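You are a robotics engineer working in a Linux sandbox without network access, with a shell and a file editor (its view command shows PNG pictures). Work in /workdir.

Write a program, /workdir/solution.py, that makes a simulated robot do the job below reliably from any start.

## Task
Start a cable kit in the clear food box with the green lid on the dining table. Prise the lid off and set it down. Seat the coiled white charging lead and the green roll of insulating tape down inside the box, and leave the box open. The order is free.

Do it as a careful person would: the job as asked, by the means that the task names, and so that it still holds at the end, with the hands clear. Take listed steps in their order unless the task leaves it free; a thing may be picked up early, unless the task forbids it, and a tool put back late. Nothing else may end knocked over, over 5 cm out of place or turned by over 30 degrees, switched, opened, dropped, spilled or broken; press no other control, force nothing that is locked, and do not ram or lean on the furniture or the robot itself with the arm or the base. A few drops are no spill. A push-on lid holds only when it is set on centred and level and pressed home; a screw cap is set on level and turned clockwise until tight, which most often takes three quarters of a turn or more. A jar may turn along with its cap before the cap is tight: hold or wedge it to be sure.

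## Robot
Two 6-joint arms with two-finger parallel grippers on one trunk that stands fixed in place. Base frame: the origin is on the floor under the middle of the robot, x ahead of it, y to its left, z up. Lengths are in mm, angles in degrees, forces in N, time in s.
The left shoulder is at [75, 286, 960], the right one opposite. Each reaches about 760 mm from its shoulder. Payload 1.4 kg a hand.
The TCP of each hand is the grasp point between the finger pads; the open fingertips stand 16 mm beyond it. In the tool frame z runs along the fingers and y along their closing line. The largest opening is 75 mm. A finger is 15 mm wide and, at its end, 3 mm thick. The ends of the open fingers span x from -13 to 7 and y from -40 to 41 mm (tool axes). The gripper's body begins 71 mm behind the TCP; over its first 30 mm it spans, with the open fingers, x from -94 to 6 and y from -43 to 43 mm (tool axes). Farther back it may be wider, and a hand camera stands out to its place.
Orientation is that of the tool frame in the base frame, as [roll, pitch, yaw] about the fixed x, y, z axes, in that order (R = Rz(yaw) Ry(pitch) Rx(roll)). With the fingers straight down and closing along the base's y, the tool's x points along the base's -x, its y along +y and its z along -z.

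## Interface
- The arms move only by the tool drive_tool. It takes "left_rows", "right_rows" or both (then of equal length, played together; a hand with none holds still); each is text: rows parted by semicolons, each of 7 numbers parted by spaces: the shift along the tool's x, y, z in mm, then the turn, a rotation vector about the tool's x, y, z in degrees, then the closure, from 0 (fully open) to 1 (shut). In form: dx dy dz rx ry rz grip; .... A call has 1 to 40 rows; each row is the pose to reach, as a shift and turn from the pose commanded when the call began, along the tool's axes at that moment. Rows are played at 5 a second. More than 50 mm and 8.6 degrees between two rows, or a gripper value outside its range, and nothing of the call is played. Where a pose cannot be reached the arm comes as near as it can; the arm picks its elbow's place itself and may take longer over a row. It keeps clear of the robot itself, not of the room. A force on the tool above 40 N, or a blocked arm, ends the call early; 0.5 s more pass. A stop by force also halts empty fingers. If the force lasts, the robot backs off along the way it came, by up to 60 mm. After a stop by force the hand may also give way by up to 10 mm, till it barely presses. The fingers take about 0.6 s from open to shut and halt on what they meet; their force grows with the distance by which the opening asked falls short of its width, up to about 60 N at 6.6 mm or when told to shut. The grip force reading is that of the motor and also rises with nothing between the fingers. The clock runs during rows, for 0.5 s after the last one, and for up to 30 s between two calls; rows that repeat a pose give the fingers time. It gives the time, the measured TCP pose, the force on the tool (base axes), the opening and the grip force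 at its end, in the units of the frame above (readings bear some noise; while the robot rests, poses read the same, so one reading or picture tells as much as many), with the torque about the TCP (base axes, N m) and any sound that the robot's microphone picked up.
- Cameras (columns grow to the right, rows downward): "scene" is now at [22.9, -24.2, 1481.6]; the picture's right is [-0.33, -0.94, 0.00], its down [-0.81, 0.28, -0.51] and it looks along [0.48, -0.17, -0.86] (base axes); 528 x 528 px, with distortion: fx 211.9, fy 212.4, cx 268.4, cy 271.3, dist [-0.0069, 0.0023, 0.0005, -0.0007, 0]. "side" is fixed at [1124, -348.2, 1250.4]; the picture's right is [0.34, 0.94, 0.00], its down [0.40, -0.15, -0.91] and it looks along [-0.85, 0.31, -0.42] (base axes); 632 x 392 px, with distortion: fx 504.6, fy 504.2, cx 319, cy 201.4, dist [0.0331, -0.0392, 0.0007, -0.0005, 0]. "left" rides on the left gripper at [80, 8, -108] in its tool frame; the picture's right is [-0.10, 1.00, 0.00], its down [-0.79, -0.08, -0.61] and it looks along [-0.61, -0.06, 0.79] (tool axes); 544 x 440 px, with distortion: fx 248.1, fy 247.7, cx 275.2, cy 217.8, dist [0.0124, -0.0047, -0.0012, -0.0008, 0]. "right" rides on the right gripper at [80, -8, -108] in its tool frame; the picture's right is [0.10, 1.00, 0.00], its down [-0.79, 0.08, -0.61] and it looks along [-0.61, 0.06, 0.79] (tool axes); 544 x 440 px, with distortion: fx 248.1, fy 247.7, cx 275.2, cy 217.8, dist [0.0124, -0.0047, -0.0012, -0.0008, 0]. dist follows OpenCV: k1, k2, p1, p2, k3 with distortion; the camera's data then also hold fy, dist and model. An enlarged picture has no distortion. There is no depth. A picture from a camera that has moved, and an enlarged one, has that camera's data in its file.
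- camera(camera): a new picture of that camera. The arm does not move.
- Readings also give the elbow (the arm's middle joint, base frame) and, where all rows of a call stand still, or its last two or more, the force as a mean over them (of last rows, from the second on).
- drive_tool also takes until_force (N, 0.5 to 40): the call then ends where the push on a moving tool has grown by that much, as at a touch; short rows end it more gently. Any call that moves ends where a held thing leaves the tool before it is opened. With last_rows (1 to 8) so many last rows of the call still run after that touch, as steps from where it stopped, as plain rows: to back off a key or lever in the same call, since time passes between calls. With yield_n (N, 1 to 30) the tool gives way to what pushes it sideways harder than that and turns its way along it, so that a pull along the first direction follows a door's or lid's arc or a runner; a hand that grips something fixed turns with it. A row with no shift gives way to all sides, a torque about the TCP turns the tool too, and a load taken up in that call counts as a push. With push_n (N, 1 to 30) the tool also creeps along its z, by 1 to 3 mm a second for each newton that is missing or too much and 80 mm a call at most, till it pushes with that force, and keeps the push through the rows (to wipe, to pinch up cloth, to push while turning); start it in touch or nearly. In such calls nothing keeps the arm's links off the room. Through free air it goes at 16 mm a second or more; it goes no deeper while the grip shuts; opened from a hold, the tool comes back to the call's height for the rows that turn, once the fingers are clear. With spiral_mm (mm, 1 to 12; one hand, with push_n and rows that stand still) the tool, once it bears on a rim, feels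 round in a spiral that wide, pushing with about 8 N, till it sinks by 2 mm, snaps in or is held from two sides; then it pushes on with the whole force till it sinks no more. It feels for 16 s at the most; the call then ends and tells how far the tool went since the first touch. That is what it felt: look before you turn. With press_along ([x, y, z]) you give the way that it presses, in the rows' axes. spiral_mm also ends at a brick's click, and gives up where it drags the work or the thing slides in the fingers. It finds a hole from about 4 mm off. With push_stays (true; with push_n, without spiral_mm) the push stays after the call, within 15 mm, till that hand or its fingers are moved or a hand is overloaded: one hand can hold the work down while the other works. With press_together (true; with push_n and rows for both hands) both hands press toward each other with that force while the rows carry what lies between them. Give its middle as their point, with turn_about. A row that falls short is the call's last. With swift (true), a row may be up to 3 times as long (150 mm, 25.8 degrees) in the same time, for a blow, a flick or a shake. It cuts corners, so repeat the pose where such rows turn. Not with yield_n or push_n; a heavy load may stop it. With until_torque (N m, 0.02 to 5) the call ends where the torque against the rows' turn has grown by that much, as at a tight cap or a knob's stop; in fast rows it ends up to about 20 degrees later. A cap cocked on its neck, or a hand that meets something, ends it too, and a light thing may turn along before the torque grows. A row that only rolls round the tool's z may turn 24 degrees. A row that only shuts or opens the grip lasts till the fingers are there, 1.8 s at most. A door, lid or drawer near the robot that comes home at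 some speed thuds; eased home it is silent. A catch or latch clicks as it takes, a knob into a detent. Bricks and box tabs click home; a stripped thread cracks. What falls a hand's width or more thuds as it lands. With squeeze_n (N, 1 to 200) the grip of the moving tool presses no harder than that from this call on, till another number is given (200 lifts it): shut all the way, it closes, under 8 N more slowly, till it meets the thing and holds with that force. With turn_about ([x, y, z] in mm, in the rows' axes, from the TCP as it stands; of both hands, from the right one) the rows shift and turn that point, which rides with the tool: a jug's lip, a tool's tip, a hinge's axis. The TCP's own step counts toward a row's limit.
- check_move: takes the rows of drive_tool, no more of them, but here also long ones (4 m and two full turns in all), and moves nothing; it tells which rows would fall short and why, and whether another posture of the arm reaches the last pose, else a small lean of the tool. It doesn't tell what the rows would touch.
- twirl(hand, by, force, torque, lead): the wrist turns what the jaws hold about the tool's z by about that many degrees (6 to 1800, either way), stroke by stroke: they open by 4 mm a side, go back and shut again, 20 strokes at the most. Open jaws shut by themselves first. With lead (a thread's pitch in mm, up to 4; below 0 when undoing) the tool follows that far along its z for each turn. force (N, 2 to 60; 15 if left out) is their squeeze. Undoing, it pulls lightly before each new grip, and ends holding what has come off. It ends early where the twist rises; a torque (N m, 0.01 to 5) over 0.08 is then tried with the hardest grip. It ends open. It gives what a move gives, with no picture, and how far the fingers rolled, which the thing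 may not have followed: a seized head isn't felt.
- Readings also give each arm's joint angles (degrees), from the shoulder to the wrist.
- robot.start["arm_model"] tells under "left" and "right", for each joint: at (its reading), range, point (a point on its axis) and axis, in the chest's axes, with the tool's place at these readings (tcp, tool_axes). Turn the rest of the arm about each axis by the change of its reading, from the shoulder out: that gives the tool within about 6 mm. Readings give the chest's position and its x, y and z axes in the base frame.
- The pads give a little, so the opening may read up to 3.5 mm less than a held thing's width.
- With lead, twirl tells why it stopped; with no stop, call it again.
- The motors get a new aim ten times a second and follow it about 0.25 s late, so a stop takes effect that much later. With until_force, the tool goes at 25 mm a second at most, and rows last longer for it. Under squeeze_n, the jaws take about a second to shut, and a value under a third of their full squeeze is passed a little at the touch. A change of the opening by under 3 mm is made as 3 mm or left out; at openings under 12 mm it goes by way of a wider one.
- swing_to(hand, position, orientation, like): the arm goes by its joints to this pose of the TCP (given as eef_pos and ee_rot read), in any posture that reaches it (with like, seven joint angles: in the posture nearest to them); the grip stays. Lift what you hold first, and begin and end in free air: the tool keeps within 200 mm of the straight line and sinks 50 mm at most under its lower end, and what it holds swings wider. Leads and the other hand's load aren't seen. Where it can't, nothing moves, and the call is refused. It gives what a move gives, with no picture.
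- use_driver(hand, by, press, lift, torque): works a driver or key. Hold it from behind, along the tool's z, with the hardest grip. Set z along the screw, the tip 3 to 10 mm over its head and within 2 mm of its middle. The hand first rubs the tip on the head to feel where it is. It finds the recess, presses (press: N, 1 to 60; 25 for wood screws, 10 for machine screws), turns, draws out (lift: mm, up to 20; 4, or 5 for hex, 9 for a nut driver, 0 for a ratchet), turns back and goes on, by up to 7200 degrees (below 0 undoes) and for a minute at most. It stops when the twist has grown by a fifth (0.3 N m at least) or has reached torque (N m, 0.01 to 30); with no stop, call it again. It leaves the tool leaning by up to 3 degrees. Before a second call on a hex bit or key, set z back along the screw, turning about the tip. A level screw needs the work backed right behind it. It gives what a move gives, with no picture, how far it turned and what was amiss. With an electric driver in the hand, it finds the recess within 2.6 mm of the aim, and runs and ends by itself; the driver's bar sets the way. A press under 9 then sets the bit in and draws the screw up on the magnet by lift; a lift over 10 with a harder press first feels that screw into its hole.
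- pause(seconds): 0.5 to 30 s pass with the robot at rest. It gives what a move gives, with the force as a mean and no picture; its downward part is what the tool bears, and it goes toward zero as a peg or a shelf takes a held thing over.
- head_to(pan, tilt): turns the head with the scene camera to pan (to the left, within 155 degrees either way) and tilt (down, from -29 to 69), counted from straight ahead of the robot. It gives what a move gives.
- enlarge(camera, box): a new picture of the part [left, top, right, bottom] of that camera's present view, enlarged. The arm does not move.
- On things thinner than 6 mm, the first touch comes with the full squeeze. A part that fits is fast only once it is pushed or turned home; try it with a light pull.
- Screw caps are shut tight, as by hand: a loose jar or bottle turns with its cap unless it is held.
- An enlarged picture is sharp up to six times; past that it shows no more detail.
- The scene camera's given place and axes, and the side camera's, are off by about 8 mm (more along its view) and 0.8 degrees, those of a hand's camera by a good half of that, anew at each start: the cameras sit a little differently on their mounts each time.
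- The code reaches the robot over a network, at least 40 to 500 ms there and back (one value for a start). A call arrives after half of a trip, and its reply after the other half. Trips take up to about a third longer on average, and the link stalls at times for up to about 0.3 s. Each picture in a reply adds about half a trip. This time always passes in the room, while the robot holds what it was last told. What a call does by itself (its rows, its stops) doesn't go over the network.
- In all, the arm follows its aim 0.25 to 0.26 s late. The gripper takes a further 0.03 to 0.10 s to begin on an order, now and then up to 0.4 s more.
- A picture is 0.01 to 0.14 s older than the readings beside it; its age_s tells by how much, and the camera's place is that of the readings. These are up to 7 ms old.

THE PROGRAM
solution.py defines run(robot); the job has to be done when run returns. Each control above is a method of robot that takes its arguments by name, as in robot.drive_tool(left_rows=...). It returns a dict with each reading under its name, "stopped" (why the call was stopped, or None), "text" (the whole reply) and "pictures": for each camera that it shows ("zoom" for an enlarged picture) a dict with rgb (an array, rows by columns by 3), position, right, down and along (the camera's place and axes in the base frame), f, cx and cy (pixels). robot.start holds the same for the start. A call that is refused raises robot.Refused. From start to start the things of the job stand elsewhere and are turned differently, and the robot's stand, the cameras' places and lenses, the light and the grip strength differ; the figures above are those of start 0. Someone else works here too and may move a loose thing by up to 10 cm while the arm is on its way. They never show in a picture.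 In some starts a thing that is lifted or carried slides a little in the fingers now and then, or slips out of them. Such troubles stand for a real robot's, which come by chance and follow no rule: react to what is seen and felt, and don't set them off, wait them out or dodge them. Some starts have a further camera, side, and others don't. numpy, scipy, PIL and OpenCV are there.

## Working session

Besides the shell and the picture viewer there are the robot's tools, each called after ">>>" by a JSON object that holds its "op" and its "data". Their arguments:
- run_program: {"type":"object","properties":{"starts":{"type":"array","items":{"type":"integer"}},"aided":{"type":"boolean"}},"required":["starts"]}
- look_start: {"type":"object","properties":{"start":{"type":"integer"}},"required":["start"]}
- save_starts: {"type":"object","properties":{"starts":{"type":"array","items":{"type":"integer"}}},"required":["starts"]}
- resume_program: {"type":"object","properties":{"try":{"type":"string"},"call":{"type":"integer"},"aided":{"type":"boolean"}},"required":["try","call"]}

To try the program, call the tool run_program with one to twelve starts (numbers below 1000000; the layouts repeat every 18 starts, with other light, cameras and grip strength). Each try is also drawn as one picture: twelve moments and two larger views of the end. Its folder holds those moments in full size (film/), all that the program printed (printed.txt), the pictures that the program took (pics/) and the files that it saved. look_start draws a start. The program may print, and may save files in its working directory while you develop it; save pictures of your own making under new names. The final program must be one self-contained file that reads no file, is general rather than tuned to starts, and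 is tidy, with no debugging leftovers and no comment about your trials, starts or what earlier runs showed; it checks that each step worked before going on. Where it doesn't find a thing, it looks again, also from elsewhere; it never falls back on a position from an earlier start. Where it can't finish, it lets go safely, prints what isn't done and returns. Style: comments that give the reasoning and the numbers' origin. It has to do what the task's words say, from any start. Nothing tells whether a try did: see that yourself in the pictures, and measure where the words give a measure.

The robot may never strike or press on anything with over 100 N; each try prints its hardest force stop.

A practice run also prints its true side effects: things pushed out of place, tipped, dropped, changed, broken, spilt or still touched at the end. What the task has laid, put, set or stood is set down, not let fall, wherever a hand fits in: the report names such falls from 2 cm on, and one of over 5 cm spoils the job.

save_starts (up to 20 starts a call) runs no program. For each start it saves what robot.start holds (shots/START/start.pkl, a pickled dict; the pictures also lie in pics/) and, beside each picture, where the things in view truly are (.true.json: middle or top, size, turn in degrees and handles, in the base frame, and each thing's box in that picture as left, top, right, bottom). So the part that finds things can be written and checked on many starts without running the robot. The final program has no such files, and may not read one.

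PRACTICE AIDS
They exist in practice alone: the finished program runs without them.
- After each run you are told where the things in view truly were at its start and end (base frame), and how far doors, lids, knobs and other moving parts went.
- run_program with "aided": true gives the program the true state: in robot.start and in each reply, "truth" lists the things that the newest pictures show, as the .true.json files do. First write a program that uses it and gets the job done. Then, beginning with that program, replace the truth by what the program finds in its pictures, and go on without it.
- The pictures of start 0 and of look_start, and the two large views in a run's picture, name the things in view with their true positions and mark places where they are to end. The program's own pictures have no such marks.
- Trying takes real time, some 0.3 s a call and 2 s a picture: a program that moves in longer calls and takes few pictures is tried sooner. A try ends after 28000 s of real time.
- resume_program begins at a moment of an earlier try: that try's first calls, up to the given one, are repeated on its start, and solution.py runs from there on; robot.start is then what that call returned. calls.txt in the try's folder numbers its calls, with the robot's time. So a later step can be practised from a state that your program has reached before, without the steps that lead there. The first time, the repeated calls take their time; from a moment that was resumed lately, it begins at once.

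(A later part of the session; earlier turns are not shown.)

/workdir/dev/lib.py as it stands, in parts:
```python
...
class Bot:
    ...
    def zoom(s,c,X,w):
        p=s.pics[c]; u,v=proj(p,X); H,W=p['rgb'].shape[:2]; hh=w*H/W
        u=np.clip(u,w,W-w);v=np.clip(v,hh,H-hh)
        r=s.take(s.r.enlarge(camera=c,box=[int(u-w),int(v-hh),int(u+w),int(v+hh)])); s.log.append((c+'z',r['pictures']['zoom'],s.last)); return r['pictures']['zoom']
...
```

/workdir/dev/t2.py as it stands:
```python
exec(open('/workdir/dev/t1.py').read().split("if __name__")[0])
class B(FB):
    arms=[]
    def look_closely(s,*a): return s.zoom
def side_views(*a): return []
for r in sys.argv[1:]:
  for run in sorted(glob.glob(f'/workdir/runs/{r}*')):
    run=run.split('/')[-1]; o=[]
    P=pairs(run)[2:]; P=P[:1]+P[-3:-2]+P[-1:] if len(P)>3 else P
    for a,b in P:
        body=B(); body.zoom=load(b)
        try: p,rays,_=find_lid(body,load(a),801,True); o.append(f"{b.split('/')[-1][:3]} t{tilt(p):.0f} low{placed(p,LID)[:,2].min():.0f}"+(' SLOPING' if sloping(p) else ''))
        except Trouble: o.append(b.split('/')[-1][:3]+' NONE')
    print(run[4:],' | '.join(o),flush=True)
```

```bash
cd /workdir; sed -i '1s/.*/exec(open("\/workdir\/dev\/t1.py").read().rsplit("if __name__",1)[0])/' dev/t2.py; cat src/48_scene.py; cat src/35_things.py; cat src/x20.py; cat src/x32.py; nproc
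```

```text
# ---------------------------------------------------------------- what lies where

FLOOR = 4.0  # the box's floor over the table
ITEMS = COIL, TAPE  # in the order of packing: the wide grip on the lead needs the box empty


class Scene:
    """The poses of box, lid and items, as the head last saw them."""

    def __init__(self, body, lid):
        self.body = body
        self.poses = {LID_KIND: lid}
        self.covered, self.sealed, self.leaning = True, True, False
        # Colour does not tell the table from the wooden floor, so nothing is put nearer to the
        # robot than the box has shown the table to reach.
        self.nearest = placed(lid, LID)[:, 0].min() - 20
        self.whole = self.clutter = None

    def survey(self):
        stand_back(self.body)
        self.whole = self.body.look()
        self.see_lid()
        if not self.covered:
            self.poses[BOX] = self.search(BOX)
        for kind in ITEMS:
            self.poses[kind] = self.search(kind)
        self.clutter = self.find_clutter()

    def see_lid(self):
        """Finds the lid, and whether it covers the box: it does if it shows where the box was. The
        box may have been moved by 10 cm, and that far out the lid's size tells how high it lies."""
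        table = self.body.table
        between = table + (SHUT_HEIGHT + LID_THICK) / 2
        height = table + SHUT_HEIGHT if self.sealed else between
        seen, _, view = find_lid(self.body, self.whole, height, loose=not self.sealed)
        lid = at_height(view, seen, table + SHUT_HEIGHT)
        if not self.sealed:
            self.leaning = sloping(seen) and placed(seen, LID)[:, 2].min() < table + 30
            self.covered &= length(lid[0] - self.poses[BOX][0]) < (110 if seen[0][2] > between else 50)
        if self.leaning:
            self.covered, self.poses[LID_KIND] = False, seen
        elif self.covered:
            self.poses.update({LID_KIND: lid, BOX: lying(*lid[0][:2], table + BOX.height, yaw_of(lid))})
        else:
            self.poses[LID_KIND] = at_height(view, seen, table + LID_THICK)

    def views_for(self, kind):
        """Views that may show a thing, each with a place and how far around that to search: where
        it last was, then whatever is like it on the table, and at last the table from the sides."""
        body, top = self.body, self.body.table + kind.height
        if kind in self.poses:
            place = np.r_[self.poses[kind][0][:2], top]
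            yield body.look_closely(self.whole, place, 120 + 1.5 * kind.a), place, 120
        for _, (place, _) in spot(self.whole, kind, WORK_MIDDLE + top * UP, 480):
            yield body.look_closely(self.whole, place, 30 + 1.5 * kind.a), place, 30
        for view, place in side_views(body, np.r_[self.poses[BOX][0][:2], top]):
            yield view, place, 200

    def search(self, kind):
        for view, place, reach in self.views_for(kind):
            for pose, share in locate(view, kind, place, reach):
                # Other things on the table match half an outline at best. So does an item behind the
                # box's wall, and a weak match counts there and where the thing is expected.
                expected = kind in self.poses and length(pose[0] - self.poses[kind][0]) < 60
                convincing = share > 0.6 or expected or self.in_box(pose)
                if convincing and (kind is not TAPE or shows_green(view, pose)):
                    if kind in ITEMS and self.in_box(pose):
                        return next(locate(view, kind, pose[0] + FLOOR * UP, 10), [pose])[0]
                    return pose
        raise Trouble(f"the {kind.name} is nowhere to be seen")

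    def in_box(self, pose):
        return not self.covered and BOX.outside(within(self.poses[BOX], pose[0])) < -15

    def holds(self, kind):
        return kind in self.poses and self.in_box(self.poses[kind])

    def others(self, *kinds):
        return {kind: pose for kind, pose in self.poses.items() if kind not in kinds}

    def confirm_box(self):
        """Looks past the arms at the open box, just before a hand goes into it."""
        box = self.poses[BOX]
        view = self.body.look_closely(self.whole, box[0] - 35 * UP, 170)
        seen, share = fit_edges(view, BOX, box, [4, 4, 0.5, 0.3, 0.3, 4])
        if share < 0.4 or length(seen[0] - box[0]) > 5:
            raise Trouble("the box is not where it was seen")

    def box_stays(self):
        """Whether the box has kept its place since the survey: the foot of its near wall is then
        still paler than the wood in front. Where sunlight hides that difference, it is taken to."""
        wall = placed(self.poses[BOX], ring(83, 60, 22 - BOX.height, SQUARENESS))
        wall = wall[np.argsort(wall[:, 0])[:14]]
        contrasts = []
        for view in (self.whole, self.body.look()):
            columns, rows = view.pixels([wall, wall - [25, 0, 22]]).round().astype(int).transpose(2, 0, 1)
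            on_wall, on_wood = paleness(view.rgb)[rows, columns]
            contrasts.append(np.median(on_wall - on_wood))
        return contrasts[0] < 0.05 or contrasts[1] > contrasts[0] / 2

    def find_clutter(self):
        """The places on the table that show neither wood nor a known thing, ready for queries."""
        view, middle = self.whole, WORK_MIDDLE + self.body.table * UP
        r, g, b = view.rgb.astype(np.float32).transpose(2, 0, 1)
        usual = np.median(view.plan(r, middle, 200, 10)[0])
        # The wood runs from tan to reddish, and is burnt out where the sun falls on it.
        wood = (r > 0.6 * usual) & (g > 0.5 * r) & (g < 1.03 * r) & ((b < 0.85 * r) | (r > 235))
        free = wood.astype(np.uint8)
        for kind, pose in self.poses.items():  # with their shadows
            outline = hull_of(view.pixels(placed(pose, kind.shape)))
            cv2.polylines(cv2.fillConvexPoly(free, outline, 1), [outline], True, 1, 7)
        free, points, shown = view.plan(cv2.medianBlur(free, 3), middle, 520, 5)
        return KDTree(points[((free == 0) | ~shown) & (points[..., 0] > self.nearest)][:, :2])

    def bare(self, points, margin=42):
        """Whether points lie over bare table. The margin allows for wooden rims, which do not show."""
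        return points[:, 0].min() > self.nearest and self.clutter.query(points[:, :2])[0].min() > margin


# ---------------------------------------------------------------- the things

class Kind:
    """A thing whose outline from above is the curve |x/a|^power + |y/b|^power = 1. Its frame is at
    the middle of its top. `shape` are points on its hull, `cue` tells it from the table, and `hole`
    is the part of its half sizes that shows the ground."""

    def __init__(self, name, a, b, height, power, cue, shape, hole=0.0):
        self.name, self.a, self.b, self.height, self.power = name, a, b, height, power
        self.cue, self.shape, self.hole = cue, np.concatenate(shape), hole

    def likeness(self, view, point):
        """How much each pixel of a view looks like the thing, if that lies near a point."""
        return self.cue(view.rgb, view.scale(point)) if self.cue is strandedness else self.cue(view.rgb)

    def outside(self, local):
        """About how far points in the thing's frame lie outside its outline, seen from above."""
        x, y = abs(local[..., 0]) + 1e-6, abs(local[..., 1]) + 1e-6
        size = ((x / self.a) ** self.power + (y / self.b) ** self.power) ** (1 / self.power)
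        slope = np.hypot((x / self.a / size) ** (self.power - 1) / self.a,
                         (y / self.b / size) ** (self.power - 1) / self.b)
        return (size - 1) / slope

    def room(self, pose, points):
        """How near a set of points, or each of several, comes to the thing."""
        local = within(pose, points)
        return np.maximum(self.outside(local), local[..., 2]).min(-1)


LID_KIND = Kind("lid", LID_A, LID_B, LID_THICK, SQUARENESS, greenness, [LID])
BOX = Kind("box", 88.0, 65.0, 69.0, SQUARENESS, paleness,
           [ring(88, 65, 0, SQUARENESS), ring(82, 59, -64, SQUARENESS), ring(79, 56, -69, SQUARENESS)])
TAPE = Kind("tape", 31.0, 31.0, 19.0, 2.0, greenness, [ring(31, 31, 0), ring(31, 31, -19)], 0.35)
COIL = Kind("lead", 47.0, 34.0, 22.0, 2.0, strandedness, [ring(47, 34, -2), ring(47, 34, -20)], 0.4)


def spot(view, kind, middle, reach, yaws=range(0, 180, 15)):
    """Rough poses of a thing whose top lies near a point, with their contrast, the likeliest first.
    Its outline is laid on the picture everywhere and compared with what is just outside, sector by
    sector. Two sectors of eight may be hidden; a patch of sun or a long edge fails in more."""
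    camera, plane = view.pose[0], middle - UP * kind.height / 2
    grain, band = (4.0, 12) if kind is BOX else (np.clip(length(plane - camera) / view.focal, 2, 3), 8)
    picture, points, shown = view.plan(kind.likeness(view, plane), plane, reach + 1.6 * kind.a, grain)
    picture[~shown] = np.median(picture[shown]) if shown.any() else 0
    half = int((kind.a + band + kind.height) / grain)
    rows, columns = np.mgrid[-half:half + 1, -half:half + 1]
    sectors = (np.arctan2(rows, columns) / np.pi * 4).round().astype(int) % 8

    def mean_over(mask):
        return cv2.filter2D(picture.astype(np.float32), -1, (mask / max(mask.sum(), 1)).astype(np.float32))

    yaws = [0] if kind.a == kind.b else list(yaws)
    scores = []
    for yaw in yaws:
        sight = placed(lying(*middle, yaw), kind.shape) - camera
        shadow = camera + sight * (plane - camera)[2] / sight[:, 2:] - plane
        inside = np.zeros(sectors.shape, np.uint8)
        cv2.fillConvexPoly(inside, hull_of(shadow[:, :2] / grain + half), 1)
        depth = grain * ndimage.distance_transform_edt(inside)
        depth -= grain * ndimage.distance_transform_edt(1 - inside)
        hole = mean_over(depth > depth.max() - kind.hole * kind.b) if kind.hole else -np.inf
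        contrasts = [mean_over((sectors == i) & (depth > 0) & (depth <= band))
                     - np.maximum(mean_over((sectors == i) & (depth < 0) & (depth >= -band)), hole)
                     for i in range(8)]
        scores.append(np.sort(contrasts, 0)[2:5].mean(0))
    best = np.where(abs(points - plane).max(2) <= reach, np.max(scores, 0), -1)
    peaks = np.argwhere((best == ndimage.maximum_filter(best, int(kind.b / grain))) & (best > 0.015))
    return [(best[i, j], lying(*points[i, j, :2], middle[2], yaws[np.argmax(np.array(scores)[:, i, j])]))
            for i, j in sorted(peaks, key=lambda peak: -best[tuple(peak)])[:4]]


def edges_near(view, picture, points, reach):
    """Looks across the outline of points for the outermost place where a picture's value falls steeply.
    Gives the rays to these places, and at how many places the outline is in view."""
    corners = cv2.convexHull(view.pixels(points).astype(np.float32))[:, 0].astype(float)
    corners = np.r_[corners, corners[:1]]
    run = np.r_[0, np.cumsum(np.linalg.norm(np.diff(corners, axis=0), axis=1))]
    outline = np.stack([np.interp(np.arange(120) * run[-1] / 120, run, c) for c in corners.T], 1)
    along = np.roll(outline, -1, 0) - np.roll(outline, 1, 0)
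    outward = along[:, ::-1] * [1, -1] / (np.linalg.norm(along, axis=1, keepdims=True) + 1e-9)
    scale = view.scale(points.mean(0))
    steps = np.arange(-reach * scale - 3, reach * scale + 3, 0.25)
    across = outline[:, None] + steps[:, None] * outward[:, None]
    seen = ((across >= 0) & (across < np.array(picture.shape[::-1]) - 1)).all((1, 2))
    values = cv2.remap(picture, across.astype(np.float32), None, cv2.INTER_LINEAR)
    fall = -ndimage.gaussian_filter1d(values, 4, axis=1, order=1, mode="nearest")
    steep = (fall == ndimage.maximum_filter1d(fall, 9, axis=1)) & (fall > 0.5 * fall.max(1, keepdims=True))
    steep &= fall > 0.0015  # per quarter pixel; the wood's own figure stays below this
    last = len(steps) - 1 - np.argmax(steep[:, ::-1], 1)
    edges = across[np.arange(len(across)), last][seen & steep.any(1)]
    return (view.slopes(edges) if len(edges) else edges), seen.sum()


def fit_edges(view, kind, guess, spread, reach=10):
    """Fits a thing to its edges, beginning at a guess; `spread` tells how far that may be off in
    shift and turn. Gives the pose and the part of its outline that agrees."""
    camera, picture, share = view.pose, kind.likeness(view, guess[0]), 0.0
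    scale = FINE / length(guess[0] - camera[0])  # of misfits, per mm

    def moved(x):
        return guess[0] + x[:3], turn(x[3:]) @ guess[1]

    def misfit(x):
        return outline_misfit(camera, placed(moved(x), kind.shape), slopes) / scale

    x = np.zeros(6)
    for width in (reach, 5):
        slopes, seen = edges_near(view, picture, placed(moved(x), kind.shape), width)
        if len(slopes) < 25:
            return guess, 0.0
        x = robust_fit(misfit, np.array(spread, float), (width / 3, 0.8), x)
        share = (abs(misfit(x)) < 2.2).sum() / max(seen, 70)
    return moved(x), share


def locate(view, kind, middle, reach, yaws=range(0, 180, 15)):
    """The level poses at which a thing shows near a point, the likeliest first, each with the part
    of its outline that agrees."""
    # Only a near view can judge a small thing's height; from afar, the known height is surer.
    near = length(middle - view.pose[0]) < 280
    spread = [8, 8, 4, 1.5, 1.5, 10] if near else [8, 8, 0.5, 0.3, 0.3, 10]
    for contrast, rough in spot(view, kind, middle, reach, yaws)[:3]:
        pose, share = fit_edges(view, kind, rough, spread)
        # In the milky box a thing still gives 0.09 and 0.5. Glare halves the contrast, not the share.
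        if share > 0.45 and contrast > (0.03 if share > 0.7 else 0.06):
            yield lying(*pose[0], yaw_of(pose)), share


def shows_green(view, tape):
    """Whether the tape's wall is green at this pose; anything white is also greener than wood."""
    points = placed(tape, ring(25, 25, 0))
    columns, rows = view.pixels(points[view.shows(points)]).astype(int).T
    return green(view.rgb)[rows, columns].sum() > len(points) / 5


# full job with tracing
def traced(name,fmt=None):
    f=globals()[name]
    def g(*a,**k):
        t=time.process_time(); s=Dbg.n
        show=lambda x: x.side if isinstance(x,Arm) else x.name if isinstance(x,Kind) else '('+' '.join(map(show,x))+')' if isinstance(x,tuple) else str(x.round()) if isinstance(x,np.ndarray) and x.ndim==1 else f'{x:.0f}' if isinstance(x,(float,int,np.floating,np.integer)) else ''
        print(f'>> [{s}]',name,*map(show,a)); r=f(*a,**k); print(f'<< [{Dbg.n}]',name,show(r),tr()); return r
    globals()[name]=g
for n in ('prise','take_lid_off','pack','slide'): traced(n)
_survey=Scene.survey
def survey(self):
    Dbg.scene=self; _survey(self); Dbg.scenes[Dbg.n]=dict(poses={k.name:p for k,p in self.poses.items()},covered=self.covered,sealed=self.sealed,nearest=self.nearest)
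    print(f'[{Dbg.n}] SEEN',' '.join(f'{k.name} {p[0].round().astype(int)} {wrapped(yaw_of(p),180):.0f}' for k,p in self.poses.items()))
Scene.survey=survey; Dbg.scenes={}
_fe=fit_edges
def fit_edges(view,kind,guess,spread,reach=10):
    p,s=_fe(view,kind,guess,spread,reach); Dbg.fits.append((view.n,kind.name,guess,p,s))
    if s<0.55: print(f'   fit {view.n} {kind.name} {s:.2f}',p[0]-guess[0])
    return p,s
Dbg.fits=[]
_run=run; _Body=Body; _cm=calibrate_mounts; _cal=calibrate; _Scene=Scene
RESUME=None
def run(robot):
    global Body,calibrate_mounts,calibrate,Scene
    body=begin(robot,RESUME); Dbg.verbose=None
    Body=lambda r: body
    if RESUME:
        scenes=pickle.load(open(f'/workdir/runs/{RESUME[0]}/scenes.pkl','rb'))[0]; Dbg.scenes={k:v for k,v in scenes.items() if k<=RESUME[1]}; st=scenes[min(k for k in scenes if k>=RESUME[1])]
        calibrate=lambda b:st['poses']['lid']
        def Scene(b,l):
            s=_Scene(b,l); s.poses={k:st['poses'][k.name] for k in (LID_KIND,BOX,COIL,TAPE)}; s.covered,s.sealed,s.nearest=st['covered'],st['sealed'],st['nearest']; return s
    try: _run(robot)
    finally: finish(); pickle.dump((Dbg.scenes,Dbg.fits),open('scenes.pkl','wb'))
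# full job with tracing
def traced(name,fmt=None):
    f=globals()[name]
    def g(*a,**k):
        t=time.process_time(); s=Dbg.n
        show=lambda x: x.side if isinstance(x,Arm) else x.name if isinstance(x,Kind) else '('+' '.join(map(show,x))+')' if isinstance(x,tuple) else str(x.round()) if isinstance(x,np.ndarray) and x.ndim==1 else f'{x:.0f}' if isinstance(x,(float,int,np.floating,np.integer)) else ''
        print(f'>> [{s}]',name,*map(show,a)); r=f(*a,**k); print(f'<< [{Dbg.n}]',name,show(r),tr()); return r
    globals()[name]=g
for n in ('prise','take_lid_off','pack','slide'): traced(n)
_survey=Scene.survey
def survey(self):
    Dbg.scene=self; _survey(self); Dbg.scenes[Dbg.n]=dict(poses={k.name:p for k,p in self.poses.items()},covered=self.covered,sealed=self.sealed,nearest=self.nearest)
    print(f'[{Dbg.n}] SEEN',' '.join(f'{k.name} {p[0].round().astype(int)} {wrapped(yaw_of(p),180):.0f}' for k,p in self.poses.items()))
Scene.survey=survey; Dbg.scenes={}
_fe=fit_edges
def fit_edges(view,kind,guess,spread,reach=10):
    p,s=_fe(view,kind,guess,spread,reach); Dbg.fits.append((view.n,kind.name,guess,p,s))
    if s<0.55: print(f'   fit {view.n} {kind.name} {s:.2f}',p[0]-guess[0])
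    return p,s
Dbg.fits=[]
_run=run; _Body=Body; _cm=calibrate_mounts; _cal=calibrate; _Scene=Scene
RESUME=None
def run(robot):
    global Body,calibrate_mounts,calibrate,Scene
    body=begin(robot,RESUME); Dbg.verbose=None
    Body=lambda r: body
    if RESUME:
        scenes=pickle.load(open(f'/workdir/runs/{RESUME[0]}/scenes.pkl','rb'))[0]; Dbg.scenes={k:v for k,v in scenes.items() if k<=RESUME[1]}; st=scenes[min(k for k in scenes if k>=RESUME[1])]
        calibrate=lambda b:st['poses']['lid']
        def Scene(b,l):
            s=_Scene(b,l); s.poses={k:st['poses'][k.name] for k in (LID_KIND,BOX,COIL,TAPE)}; s.covered,s.sealed,s.nearest=st['covered'],st['sealed'],st['nearest']; return s
    try: _run(robot)
    finally: finish(); pickle.dump((Dbg.scenes,Dbg.fits),open('scenes.pkl','wb'))

_run2=run; _go=Body.go; _lip=lid_in_plan; _B=Body
FAULT={}
def lid_in_plan(view,middle,reach): return None if FAULT.get('blind') and not view.arm else _lip(view,middle,reach)
def go(self,targets,speed=30,exact=False):
    f=sys._getframe(1); who=f.f_code.co_name; key=None
    if who=='take_lid_off' and speed==6: key='lidlift'
    if who=='lay_lid' and speed==15: key='lidcarry'
    if who=='lower_into_box': key=f.f_locals['kind'].name
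    part=FAULT.pop(key,None)
    if part:
        (arm,pose),=targets.items(); p,R=arm.pose
        _go(self,{arm:(p+(pose[0]-p)*part,turn(turn_of(pose[1]@R.T)*part)@R)},speed)
        self.grip({arm:min(75,arm.gap+25)}); self.grip({arm:0}); self.look(); print('FORCED RELEASE',key,arm.gap,tr())
    return _go(self,targets,speed,exact)
Body.go=go
def run(robot):
    c=[t for t in robot.start['truth'] if t['name']=='coiled charging lead'][0]['centre'][0]
    FAULT.update({471:dict(blind=1),647:dict(lidlift=0.8,lead=1.0),512:dict(lidcarry=0.35,tape=0.5),534:dict(lead=0.6,tape=1.0)}[round(c)]); print(FAULT)
    _run2(robot)
2
```

```bash
cd /workdir; (time python3 dev/t2.py 076 077) 2>&1 | tail -40
```

```text
start108 082 t0 low823 | 197 t0 low770 | 253 t0 low770
start109 084 t0 low823 | 161 t0 low774 | 247 t0 low774
start110 076 t0 low833 | 116 t0 low778 | 207 t0 low778
start111 070 t0 low827 | 117 t0 low776 | 206 t0 low776
start112 077 t0 low817 | 116 t0 low766 | 206 t0 low766
start113 053 t0 low826 | 168 t0 low779 | 251 t0 low778
start114 077 t0 low813 | 115 t0 low769 | 197 t0 low769
start115 071 t0 low827 | 113 t0 low774 | 201 t0 low774
start116 079 t0 low829 | 163 t0 low773 | 218 t0 low773
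start117 076 t0 low829 | 113 t0 low773 | 197 t0 low773
start118 052 t0 low808 | 134 t0 low770 | 219 t0 low770
start119 061 t0 low834 | 136 t0 low782 | 220 t0 low783
start120 054 t0 low824 | 159 t0 low774 | 239 t0 low775
start121 076 t0 low821 | 113 t0 low770 | 205 t0 low770
start122 073 t0 low810 | 135 t16 low769 SLOPING | 218 t16 low769 SLOPING
start123 073 t0 low829 | 114 t0 low781 | 204 t0 low781
start124 080 t0 low813 | 170 t0 low759 | 258 t0 low759
start125 075 t0 low825 | 156 t0 low771 | 205 t0 low771

real	1m28.812s
user	1m26.021s
sys	0m2.679s
```

```bash
cd /workdir; cat src/30_vision.py; ls runs | grep start122; cat runs/077_start122/printed.txt
```

```text
# ---------------------------------------------------------------- pictures

FINE = 248.0  # a hand camera's focal length: misfits are counted in its pixels


class View:
    """A picture with its camera's place, which follows later changes of the calibration."""

    def __init__(self, body, picture, arm):
        self.body, self.arm, self.rgb, self.focal = body, arm, picture["rgb"], picture["f"]
        self.matrix = np.array([[picture["f"], 0, picture["cx"]],
                                [0, picture.get("fy", picture["f"]), picture["cy"]], [0, 0, 1.0]])
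        self.distortion = np.array(picture.get("dist", [0] * 5), float)
        axes = np.array([picture["right"], picture["down"], picture["along"]], float).T
        self.given = np.array(picture["position"], float), Rotation.from_matrix(axes).as_matrix()
        if arm:
            self.q = arm.q.copy()
            self.on_tool = within(arm.reading, self.given[0]), arm.reading[1].T @ self.given[1]

    @property
    def pose(self):
        if self.arm:
            return chain(self.arm.pose_at(self.q), (self.on_tool[0] + self.arm.mount, self.on_tool[1]))
        return chain(self.given, (self.body.head_error[:3], turn(self.body.head_error[3:])))

    def pixels(self, points):
        """Where points of the room show. Those beside or behind the camera land outside the picture."""
        local = within(self.pose, points)
        flat = np.clip(local[..., :2] / np.maximum(local[..., 2:], 1e-3), -2.5, 2.5).reshape(-1, 2)
        x, y = flat.T
        k1, k2, p1, p2, k3 = self.distortion[:5]
        r2 = np.minimum(x * x + y * y, 3.0)
        radial = 1 + r2 * (k1 + r2 * (k2 + r2 * k3))
        bent = np.c_[x * radial + 2 * p1 * x * y + p2 * (r2 + 2 * x * x),
                     y * radial + 2 * p2 * x * y + p1 * (r2 + 2 * y * y), np.ones_like(x)]
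        return (bent @ self.matrix.T)[:, :2].reshape(local.shape[:-1] + (2,))

    def slopes(self, pixels):
        """The rays of pixels, as x / z and y / z in the camera's axes."""
        pixels = np.asarray(pixels, np.float64).reshape(-1, 1, 2)
        return cv2.undistortPoints(pixels, self.matrix, self.distortion).reshape(-1, 2)

    def shows(self, points, border=3):
        pixels = self.pixels(points)
        return ((pixels >= border) & (pixels < np.array(self.rgb.shape[1::-1]) - border)).all(-1)

    def scale(self, point):
        """The pixels per mm at a point."""
        return self.focal / max(within(self.pose, point)[2], 50)

    def plan(self, picture, middle, reach, grain):
        """A picture of this view laid on the level plane through a point: its values, the points
        they belong to, and which of them are in view."""
        steps = np.arange(-reach, reach + grain / 2, grain)
        points = middle + np.stack([*np.meshgrid(steps, steps), np.zeros((len(steps),) * 2)], -1)
        values = cv2.remap(picture, self.pixels(points).astype(np.float32), None, cv2.INTER_LINEAR)
        return values, points, self.shows(points, 1)


def blobs(mask, least):
    """The connected parts of a mask with at least that many pixels, the largest first."""
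    _, labels, stats, _ = cv2.connectedComponentsWithStats(mask.astype(np.uint8))
    order = 1 + np.argsort(-stats[1:, cv2.CC_STAT_AREA])
    return [labels == i for i in order if stats[i, cv2.CC_STAT_AREA] >= least]


def hull_of(pixels):
    return cv2.convexHull(pixels.round().astype(np.int32))


def disc(radius):
    return cv2.getStructuringElement(cv2.MORPH_ELLIPSE, (2 * round(radius) + 1,) * 2)


def greenness(rgb):
    """How far green outweighs both other colours. The 25 keeps the grain of dark parts from counting."""
    smooth = cv2.GaussianBlur(rgb.astype(np.float32), (0, 0), 0.7)
    return (smooth[..., 1] - np.maximum(smooth[..., 0], smooth[..., 2])) / (smooth[..., 1] + 25)


def paleness(rgb):
    """High for white, middling for the milky box, and low for wood, green and the dark hands."""
    smooth = cv2.GaussianBlur(rgb.astype(np.float32), (0, 0), 0.7)
    return smooth.min(2) / (smooth.max(2) + 100)


def strandedness(rgb, scale):
    """High where white strands and gaps take turns within a centimetre, and low on anything smooth.
    Unlike whiteness, this tells the lead from the milky box and from the gloss on the table."""
    smooth = cv2.GaussianBlur(rgb.astype(np.float32), (0, 0), 0.5)
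    white, probe = smooth.min(2), disc(max(2, 5 * scale))
    high, low, brightest = (cv2.morphologyEx(picture, way, probe) for picture, way in (
        (white, cv2.MORPH_CLOSE), (white, cv2.MORPH_OPEN), (smooth.max(2), cv2.MORPH_CLOSE)))
    return np.minimum((high - low) / (high + 100) * (high / (brightest + 1)) ** 2, 0.25)


def green(rgb):
    return cv2.morphologyEx((greenness(rgb) > 0.07).astype(np.uint8), cv2.MORPH_OPEN, np.ones((3, 3)))


def border_points(rgb, mask):
    """Points of a blob's outer border, set to a fraction of a pixel where the colour is half way.
    Stretches along something black are left out: there a finger hides the true border."""
    contours, _ = cv2.findContours(mask.astype(np.uint8), cv2.RETR_EXTERNAL, cv2.CHAIN_APPROX_NONE)
    points = max(contours, key=len)[:, 0].astype(float)
    smooth = ndimage.gaussian_filter1d(points, 2.5, axis=0, mode="wrap")
    along = np.roll(smooth, -1, 0) - np.roll(smooth, 1, 0)
    outward = along[:, ::-1] * [-1, 1] / (np.linalg.norm(along, axis=1, keepdims=True) + 1e-9)
    keep = ((points > 5) & (points < np.array(mask.shape[::-1]) - 6)).all(1)
    keep &= np.arange(len(points)) % max(2, len(points) // 200) == 0
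    points, outward = points[keep], outward[keep]
    if not len(points):
        return points
    steps = np.arange(-3.5, 4.6, 0.5)
    across = (points[:, None] + steps[:, None] * outward[:, None]).astype(np.float32)
    colours = cv2.remap(rgb.astype(np.float32), across, None, cv2.INTER_LINEAR)
    inner, outer = colours[:, :3].mean(1, keepdims=True), colours[:, -3:].mean(1, keepdims=True)
    change = outer - inner
    outside = np.clip(((colours - inner) * change).sum(-1) / ((change ** 2).sum(-1) + 1e-6), 0, 1)
    points = points + (steps[-1] + 0.25 - outside.sum(1, keepdims=True) * 0.5) * outward
    return points[outer[:, 0].max(1) > 75]


def outline_misfit(camera, points, slopes):
    """How far rays pass outside the outline of a convex thing, in pixels of a hand camera."""
    local = within(camera, points)
    local = local[local[:, 2] > 8]
    if len(local) < 20:
        return np.full(len(slopes), FINE)
    sides = ConvexHull(local[:, :2] / local[:, 2:], qhull_options="QJ").equations
    return (slopes @ sides[:, :2].T + sides[:, 2]).max(1) * FINE


def green_border(view, points):
    """The rays to the border of the green that lies nearest to where a thing is expected."""
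    expected = np.zeros(view.rgb.shape[:2], np.uint8)
    cv2.fillConvexPoly(expected, hull_of(view.pixels(points)), 1)
    away = ndimage.distance_transform_edt(1 - expected)
    parts = blobs(green(view.rgb), max(40, expected.sum() / 30))[:5]
    far = [np.median(away[part]) for part in parts]
    border = [border_points(view.rgb, part) for part, d in zip(parts, far) if d < min(far) + 10]
    border = np.concatenate(border) if border else []
    return view.slopes(border) if len(border) >= 20 else None


def robust_fit(misfit, spread, scales=(8, 3, 1, 0.4), x=np.zeros(6)):
    """The changes that make most misfits small, each change being expected within its spread.
    The misfits that count are narrowed down step by step, so that stray points drop out."""
    def residuals(x, scale):
        d = misfit(x)  # neighbours share their errors, so all together count as ten points
        return np.r_[np.sign(d) * scale * np.sqrt(np.log1p((d / scale) ** 2) * 10 / len(d)), x / spread]
    for scale in scales:
        x = least_squares(residuals, x, args=(scale * 2,), x_scale=spread, max_nfev=20).x
    return x


def fit_lid(view, guess, spread, pivot=None):
    """Fits the lid to its outline, beginning at a guess; `spread` tells how far that may be off in
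    shift and in turn about a pivot. Gives the pose and the rays on its outline, or None."""
    slopes = green_border(view, placed(guess, LID))
    if slopes is None:
        return None
    camera, pivot = view.pose, guess[0] if pivot is None else pivot

    def moved(x):
        spin = turn(x[3:])
        return pivot + spin @ (guess[0] - pivot) + x[:3], spin @ guess[1]

    def whole(x):
        return outline_misfit(camera, placed(moved(x), LID), slopes)

    def skirt(x):  # a window's glare can wash the colour out of the top
        return np.maximum(whole(x), -outline_misfit(camera, placed(moved(x), LID_TOP), slopes))

    near = max(0.4, min(1.2, 1.5 * FINE / view.focal))
    fits = [(misfit, robust_fit(misfit, np.array(spread, float))) for misfit in (whole, skirt)]
    shares = [np.mean(abs(misfit(x)) < near) for misfit, x in fits]
    x = fits[int(shares[1] > shares[0] + 0.02)][1]
    rays = slopes[abs(whole(x)) < near]
    return (moved(x), rays) if max(shares) >= 0.4 and len(rays) >= 20 else None


def lid_in_plan(view, middle, reach):
    """A rough pose of the lid, if a green patch of its size lies near a point and at its height."""
    grain = 3.0
    colours, points, _ = view.plan(view.rgb, middle - UP * LID_THICK / 2, reach, grain)
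    # A disc wider than the tape's wall fits into the lid alone, which parts the two where they meet.
    broad = cv2.morphologyEx(green(colours), cv2.MORPH_OPEN, disc(22 / grain))
    for part in blobs(broad, 0.5 * 4 * LID_A * LID_B / grain ** 2):
        (x, y), (a, b), angle = cv2.minAreaRect(points[part][:, :2].astype(np.float32))
        if a < b:
            a, b, angle = b, a, angle + 90
        if abs(a - 2 * LID_A) < 50 and abs(b - 2 * LID_B) < 50:  # a slope changes them by that much
            return lying(x, y, middle[2], wrapped(angle, 180))
    return None


077_start122
Trouble: a finger came down on the lead.
The lid is off, and the lead and the tape lie in the open box.
```

```bash
cd /workdir; (time python3 dev/t2.py 078 079) 2>&1 | tail -40; python3 dev/t1.py 077_start122
```

```text
start1001 061 t0 low815 | 138 t11 low775 SLOPING | 221 t11 low774 SLOPING
start10010 077 t0 low822 | 116 t0 low774 | 201 t0 low770
start11011 073 t0 low823 | 130 t0 low770 | 224 t0 low770
start12012 080 t0 low822 | 116 t0 low781 | 202 t0 low776
start2002 070 t0 low814 | 107 t0 low760 | 191 t0 low760
start3003 081 t0 low805 | 118 t18 low764 SLOPING | 211 t18 low764 SLOPING
start4004 074 t0 low828 | 129 t0 low777 | 221 t0 low777
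start5005 076 t0 low816 | 120 t0 low763 | 209 t0 low763
start6006 051 t0 low841 | 133 t0 low791 | 218 t0 low791
start7007 061 t0 low826 | 182 t0 low779 | 270 t0 low782
start8008 080 t0 low822 | 123 t0 low769 | 215 t0 low769
start9009 078 t0 low827 | 118 t0 low769 | 206 t0 low769
start127393 079 t0 low831 | 114 t0 low780 | 201 t0 low780
start193280 095 t0 low820 | 131 t0 low766 | 218 t0 low766
start259408 064 t0 low831 | 145 t0 low780 | 230 t0 low782
start315874 062 t0 low828 | 145 t0 low777 | 228 t0 low777
start410986 065 t0 low809 | 143 t13 low770 SLOPING | 231 t13 low770 SLOPING
start48213 087 t0 low835 | 158 t0 low780 | 240 t0 low780
start583662 069 t0 low825 | 141 t0 low773 | 225 t0 low773
start664029 075 t0 low825 | 292 t32 low763 SLOPING | 349 t32 low763 SLOPING
start731245 070 t0 low825 | 143 t0 low774 | 229 t0 low774
start846751 069 t0 low824 | 135 t0 low774 | 220 t0 low773
start902117 051 t0 low826 | 228 t0 low774 | 303 t0 low774
start977534 074 t0 low843 | 111 t0 low788 | 198 t0 low788

real	2m4.465s
user	1m58.090s
sys	0m3.695s
077_start122 073 196x141 y-4 0.84 | 0.53 t12>-104 low792 | 0.63 t6>98 low807 | 0.86 t2>-39 low812 | 0.36 t6>-162 low791 [496.  47. 824.]  1.4s
077_start122 110 176x128 y28 0.35 | 0.63 t16>-67 low767 | 0.26 t19>113 low758 | 0.38 t4>35 low771 | 0.62 t23>-139 low727 [553. 208. 795.]  1.5s
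077_start122 135 176x128 y28 0.35 | 0.62 t16>-68 low769 | 0.24 t18>112 low758 | 0.39 t5>37 low771 | 0.62 t23>-139 low727 [547. 205. 772.]  2.0s
077_start122 180 176x128 y28 0.35 | 0.62 t16>-68 low769 | 0.25 t18>112 low758 | 0.39 t5>37 low771 | 0.62 t23>-140 low727 [552. 207. 797.]  1.6s
077_start122 218 176x128 y28 0.35 | 0.62 t16>-68 low769 | 0.25 t18>113 low758 | 0.38 t4>37 low771 | 0.62 t23>-139 low727 [552. 207. 797.]  1.4s
```

```bash
cd /workdir; cat src/45_room.py; grep -n "def find_lid" -B25 -A45 src/*.py | cut -d- -f3- | head -120; python3 - <<'E'
import cv2,numpy as np,glob
ims=[]
for r,n in (('077_start122',218),('078_start1001',221),('078_start3003',211),('079_start410986',231),('079_start664029',349)):
    p=glob.glob(f'/workdir/runs/{r}/pics/{n}_*zoom.png')[0]; im=cv2.imread(p); ims.append(cv2.resize(im,(450,450)))
ims.append(ims[0]*0)
cv2.imwrite('/tmp/t.png',np.vstack([np.hstack(ims[:3]),np.hstack(ims[3:])]))
E
python3 dev/t1.py 078_start1001 078_start3003 079_start410986 079_start664029 | cut -c1-220
```

```text
# ---------------------------------------------------------------- room for the hands

def finger_points(gap):
    """Points on the fingers in tool axes. From a tip of 14 by 3 mm, a finger grows wider toward -x
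    and thicker; the sizes are from pictures of the hands."""
    points = []
    for z in np.arange(16, -63, -6.0):
        edge = np.interp(-z, [-16, 15, 40, 48], [-7, -34, -62, -90])
        thick = np.interp(-z, [-16, 14, 64], [3, 7, 22])
        points += [(x, y * side, z) for x in np.linspace(edge, 7, 6)
                   for y in (gap / 2, gap / 2 + thick) for side in (1, -1)]
    return np.array(points)


def palm_points(arm):
    """Points on the rest of a hand in tool axes: the fingers' rail, the wrist and the camera."""
    rail = list(itertools.product(np.linspace(-94, 6, 8), np.linspace(-43, 43, 7), (-71, -86, -101)))
    wrist = [ring(33, 33, z, count=12) + [-44, 0, 0] for z in (-115, -140, -170, -200)]
    camera = np.array(list(itertools.product((-14, 0, 14), repeat=3))) + [80, 8 * arm.sign, -118]
    return np.concatenate([rail, *wrist, camera])


def hand_points(arm, gap):
    return np.r_[finger_points(gap), palm_points(arm)]


def room_for(points, things):
    """How near points come to any of the things, which are given as {kind: pose}."""
    return min([kind.room(pose, points).min() for kind, pose in things.items()], default=np.inf)


def room_inside(box, points):
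    """How near each set of points comes to the wall of the open box, on their way straight down."""
    local = within(box, points)
    out, depth = BOX.outside(local), -local[..., 2]
    # The wall is 2 mm thick and leans inward by 6 mm on its way down. A part of the hand may also
    # stay above the rim, or go down well outside.
    return np.max([-out - 2 - 0.09 * depth, -depth, out - 20], 0).min(-1)


    """Takes hands up and out to the sides, where they hide none of the table from the head."""
    arms = arms or body.arms
    height = body.table + 230
    low = {arm: (np.r_[arm.pose[0][:2], height - 60], arm.pose[1]) for arm in arms
           if arm.pose[0][2] < height - 80}
    if low:
        body.go(low)
    body.go({arm: (np.array([340, 410 * arm.sign, height]), aim(-30 * arm.sign, 55)) for arm in arms}, 40)


def side_views(body, middle):
    """The table around a point as the hands see it from the sides, each view with its aim."""
    for (ahead, aside), arm in itertools.product(((0, 20), (80, 160), (-60, 160)), body.arms):
        place = middle + [ahead, aside * arm.sign, 0]
        body.go({arm: viewing(arm, place, -50 * arm.sign, 60, 320)}, 40)
        view = body.look(arm)
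        stand_back(body, [arm])
        yield view, place


def sloping(lid):
    """Whether the lid slopes by more than the 4 degrees that it can have on the box's rim."""
    return lid[1][2, 2] < np.cos(np.radians(8))


src/40_calibration.py:90:def find_lid(body, whole, height, loose=False):
    """The lid, its top near a height, as the head sees it or else a hand: pose, rays and view.
    A loose lid may have slipped out of a hand, and is also tried with each of its sides raised."""
    middle = WORK_MIDDLE + height * UP
    for view, place in itertools.chain([(whole, middle)], side_views(body, middle)):
        rough = lid_in_plan(view, place, 520)
        if rough is None or not view.shows(placed(rough, LID)).all():
            continue
        if view is whole:
            view = body.look_closely(whole, rough[0], 130)
        # The distance is free in the fit, and a hand's lean is less sure than the head's.
        fit = fit_lid(view, rough, [30] * 3 + [3 if view.arm else 0.5] * 2 + [10])
        for spin in ([25, 0, 0], [-25, 0, 0], [0, 25, 0], [0, -25, 0]) if loose else ():
            raised = fit_lid(view, (rough[0], rough[1] @ turn(spin)), [30] * 3 + [10] * 3)
            if raised and sloping(raised[0]) and (not fit or len(raised[1]) > 1.15 * len(fit[1])):
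                fit = raised
        if fit:
            return *fit, view
    raise Trouble("the green lid is nowhere to be seen")


def at_height(view, pose, height):
    """A pose laid level and moved along a view's line of sight, to a known height."""
    camera = view.pose[0]
    sight = pose[0] - camera
    return lying(*(camera + sight * (height - camera[2]) / sight[2]), yaw_of(pose))


def adjust(body, lid, sightings):
    """Finds the joints' offsets, the head camera's error and the lid's true place together, so that
    all sightings of the level lid agree. Gives the lid and the worst sighting's misfit."""
    def apply(x):
        body.left.offset, body.right.offset, body.head_error = x[:6], x[6:12], x[12:18]
        return lying(*(lid[0] + x[18:21]), yaw_of(lid) + x[21])

    def misfits(x):
        points = placed(apply(x), LID)
        return [outline_misfit(view.pose, points, rays[::3]) for view, rays in sightings]

    # The stated errors: some degrees at the wrists, 8 mm and 0.8 degrees for the head's camera.
    spread = np.array([1.5, 1.5, 1.5, 3, 3, 3] * 2 + [8, 8, 20] + [0.8] * 3 + [25, 25, 4, 3])
    # The joints' play moves whole outlines by a pixel or two, so each counts as a few points only.
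    weights = [(0.5 if view.arm else 4.0) * np.sqrt(30 / len(rays)) for view, rays in sightings]

    def residuals(x):
        return np.concatenate([weight * d for weight, d in zip(weights, misfits(x))] + [x / spread])
078_start1001 061 198x141 y0 0.97 | 0.62 t5>-96 low808 | 0.69 t6>92 low807 | 0.98 t2>43 low816 | 0.36 t5>170 low796 [474. -19. 827.]  1.4s
078_start1001 101 198x143 y3 0.97 | 0.62 t4>-93 low810 | 0.66 t7>95 low807 | 0.98 t2>49 low817 | 0.36 t5>170 low796 [474. -20. 828.]  1.0s
078_start1001 138 175x129 y32 0.43 | 0.51 t11>-57 low775 | 0.45 t6>96 low756 | 0.49 t5>35 low774 | 0.47 t1>171 low766 [543. 148. 796.]  1.3s
078_start1001 179 175x129 y32 0.43 | 0.51 t11>-57 low774 | 0.44 t6>96 low757 | 0.49 t5>35 low774 | 0.48 t1>175 low766 [543. 148. 796.]  1.9s
078_start1001 221 175x129 y32 0.43 | 0.51 t11>-57 low774 | 0.46 t6>96 low757 | 0.49 t5>35 low774 | 0.48 t1>175 low766 [543. 148. 796.]  2.2s
078_start3003 081 192x141 y0 0.86 | 0.61 t5>-84 low802 | 0.58 t7>92 low797 | 0.91 t2>2 low809 | 0.73 t1>151 low797 [565. -57. 821.]  1.4s
078_start3003 118 173x128 y29 0.42 | 0.52 t18>-67 low764 | 0.19 t18>110 low753 | 0.57 t5>26 low767 | 0.55 t24>-136 low721 [552. 206. 784.]  1.7s
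078_start3003 163 173x128 y29 0.42 | 0.53 t18>-67 low764 | 0.19 t18>110 low753 | 0.57 t5>26 low767 | 0.54 t24>-136 low722 [553. 206. 784.]  2.2s
078_start3003 211 173x127 y29 0.42 | 0.54 t18>-68 low764 | 0.19 t18>111 low753 | 0.52 t5>28 low765 | 0.54 t24>-135 low721 [536. 196. 768.]  1.6s
079_start410986 065 195x141 y0 0.89 | 0.56 t6>-85 low805 | 0.50 t10>96 low801 | 1.00 t2>8 low813 | 0.38 t5>176 low794 [512.  -8. 825.]  1.5s
079_start410986 107 195x144 y0 0.86 | 0.53 t5>-83 low807 | 0.48 t10>98 low800 | 0.99 t2>11 low814 | 0.66 t2>156 low800 [515. -10. 826.]  1.4s
079_start410986 143 177x129 y-25 0.39 | 0.15 t14>-114 low757 | 0.50 t13>63 low770 | 0.52 t5>-11 low774 | 0.96 t2>25 low759 [ 609. -174.  770.]  1.5s
079_start410986 191 176x129 y-27 0.37 | 0.15 t15>-114 low757 | 0.50 t13>62 low770 | 0.53 t5>-10 low774 | 0.96 t2>27 low759 [ 610. -174.  770.]  1.6s
079_start410986 231 176x127 y-27 0.37 | 0.15 t14>-114 low757 | 0.49 t13>62 low770 | 0.53 t5>-11 low774 | 0.97 t2>26 low759 [ 610. -174.  770.]  1.5s
079_start664029 075 201x144 y0 0.85 | - | - | 0.94 t2>2 low829 | - [468.  32. 841.]  1.5s
079_start664029 111 198x144 y0 0.84 | 0.40 t6>-89 low818 | - | 0.95 t2>-0 low829 | - [469.  24. 840.]  1.6s
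079_start664029 137 209x119 y6 - | - | 0.98 t30>95 low765 | 0.71 t28>92 low763 | - [464. 113. 807.]  2.7s
079_start664029 164 208x119 y7 - | - | 0.98 t30>95 low765 | 0.70 t28>92 low763 | - [464. 113. 807.]  1.7s
079_start664029 208 211x114 y3 - | - | 0.97 t32>94 low764 | 0.69 t30>91 low762 | 0.13 t26>123 low731 [463. 122. 807.]  2.5s
079_start664029 233 208x114 y4 - | - | 0.97 t32>94 low764 | 0.69 t30>91 low762 | 0.13 t26>123 low731 [462. 122. 807.]  2.3s
079_start664029 267 213x108 y0 - | - | 0.99 t32>92 low763 | 0.75 t30>90 low763 | 0.20 t26>115 low735 [464. 138. 806.]  2.3s
079_start664029 292 213x108 y0 - | - | 0.99 t32>92 low763 | 0.74 t30>90 low763 | 0.20 t26>115 low735 [464. 138. 806.]  2.3s
079_start664029 325 213x108 y0 - | - | 0.98 t32>92 low763 | 0.74 t30>89 low763 | 0.53 t29>106 low733 [467. 154. 806.]  2.6s
079_start664029 349 213x108 y0 - | - | 0.98 t32>92 low763 | 0.74 t30>89 low763 | 0.53 t29>106 low734 [467. 154. 806.]  2.0s
```

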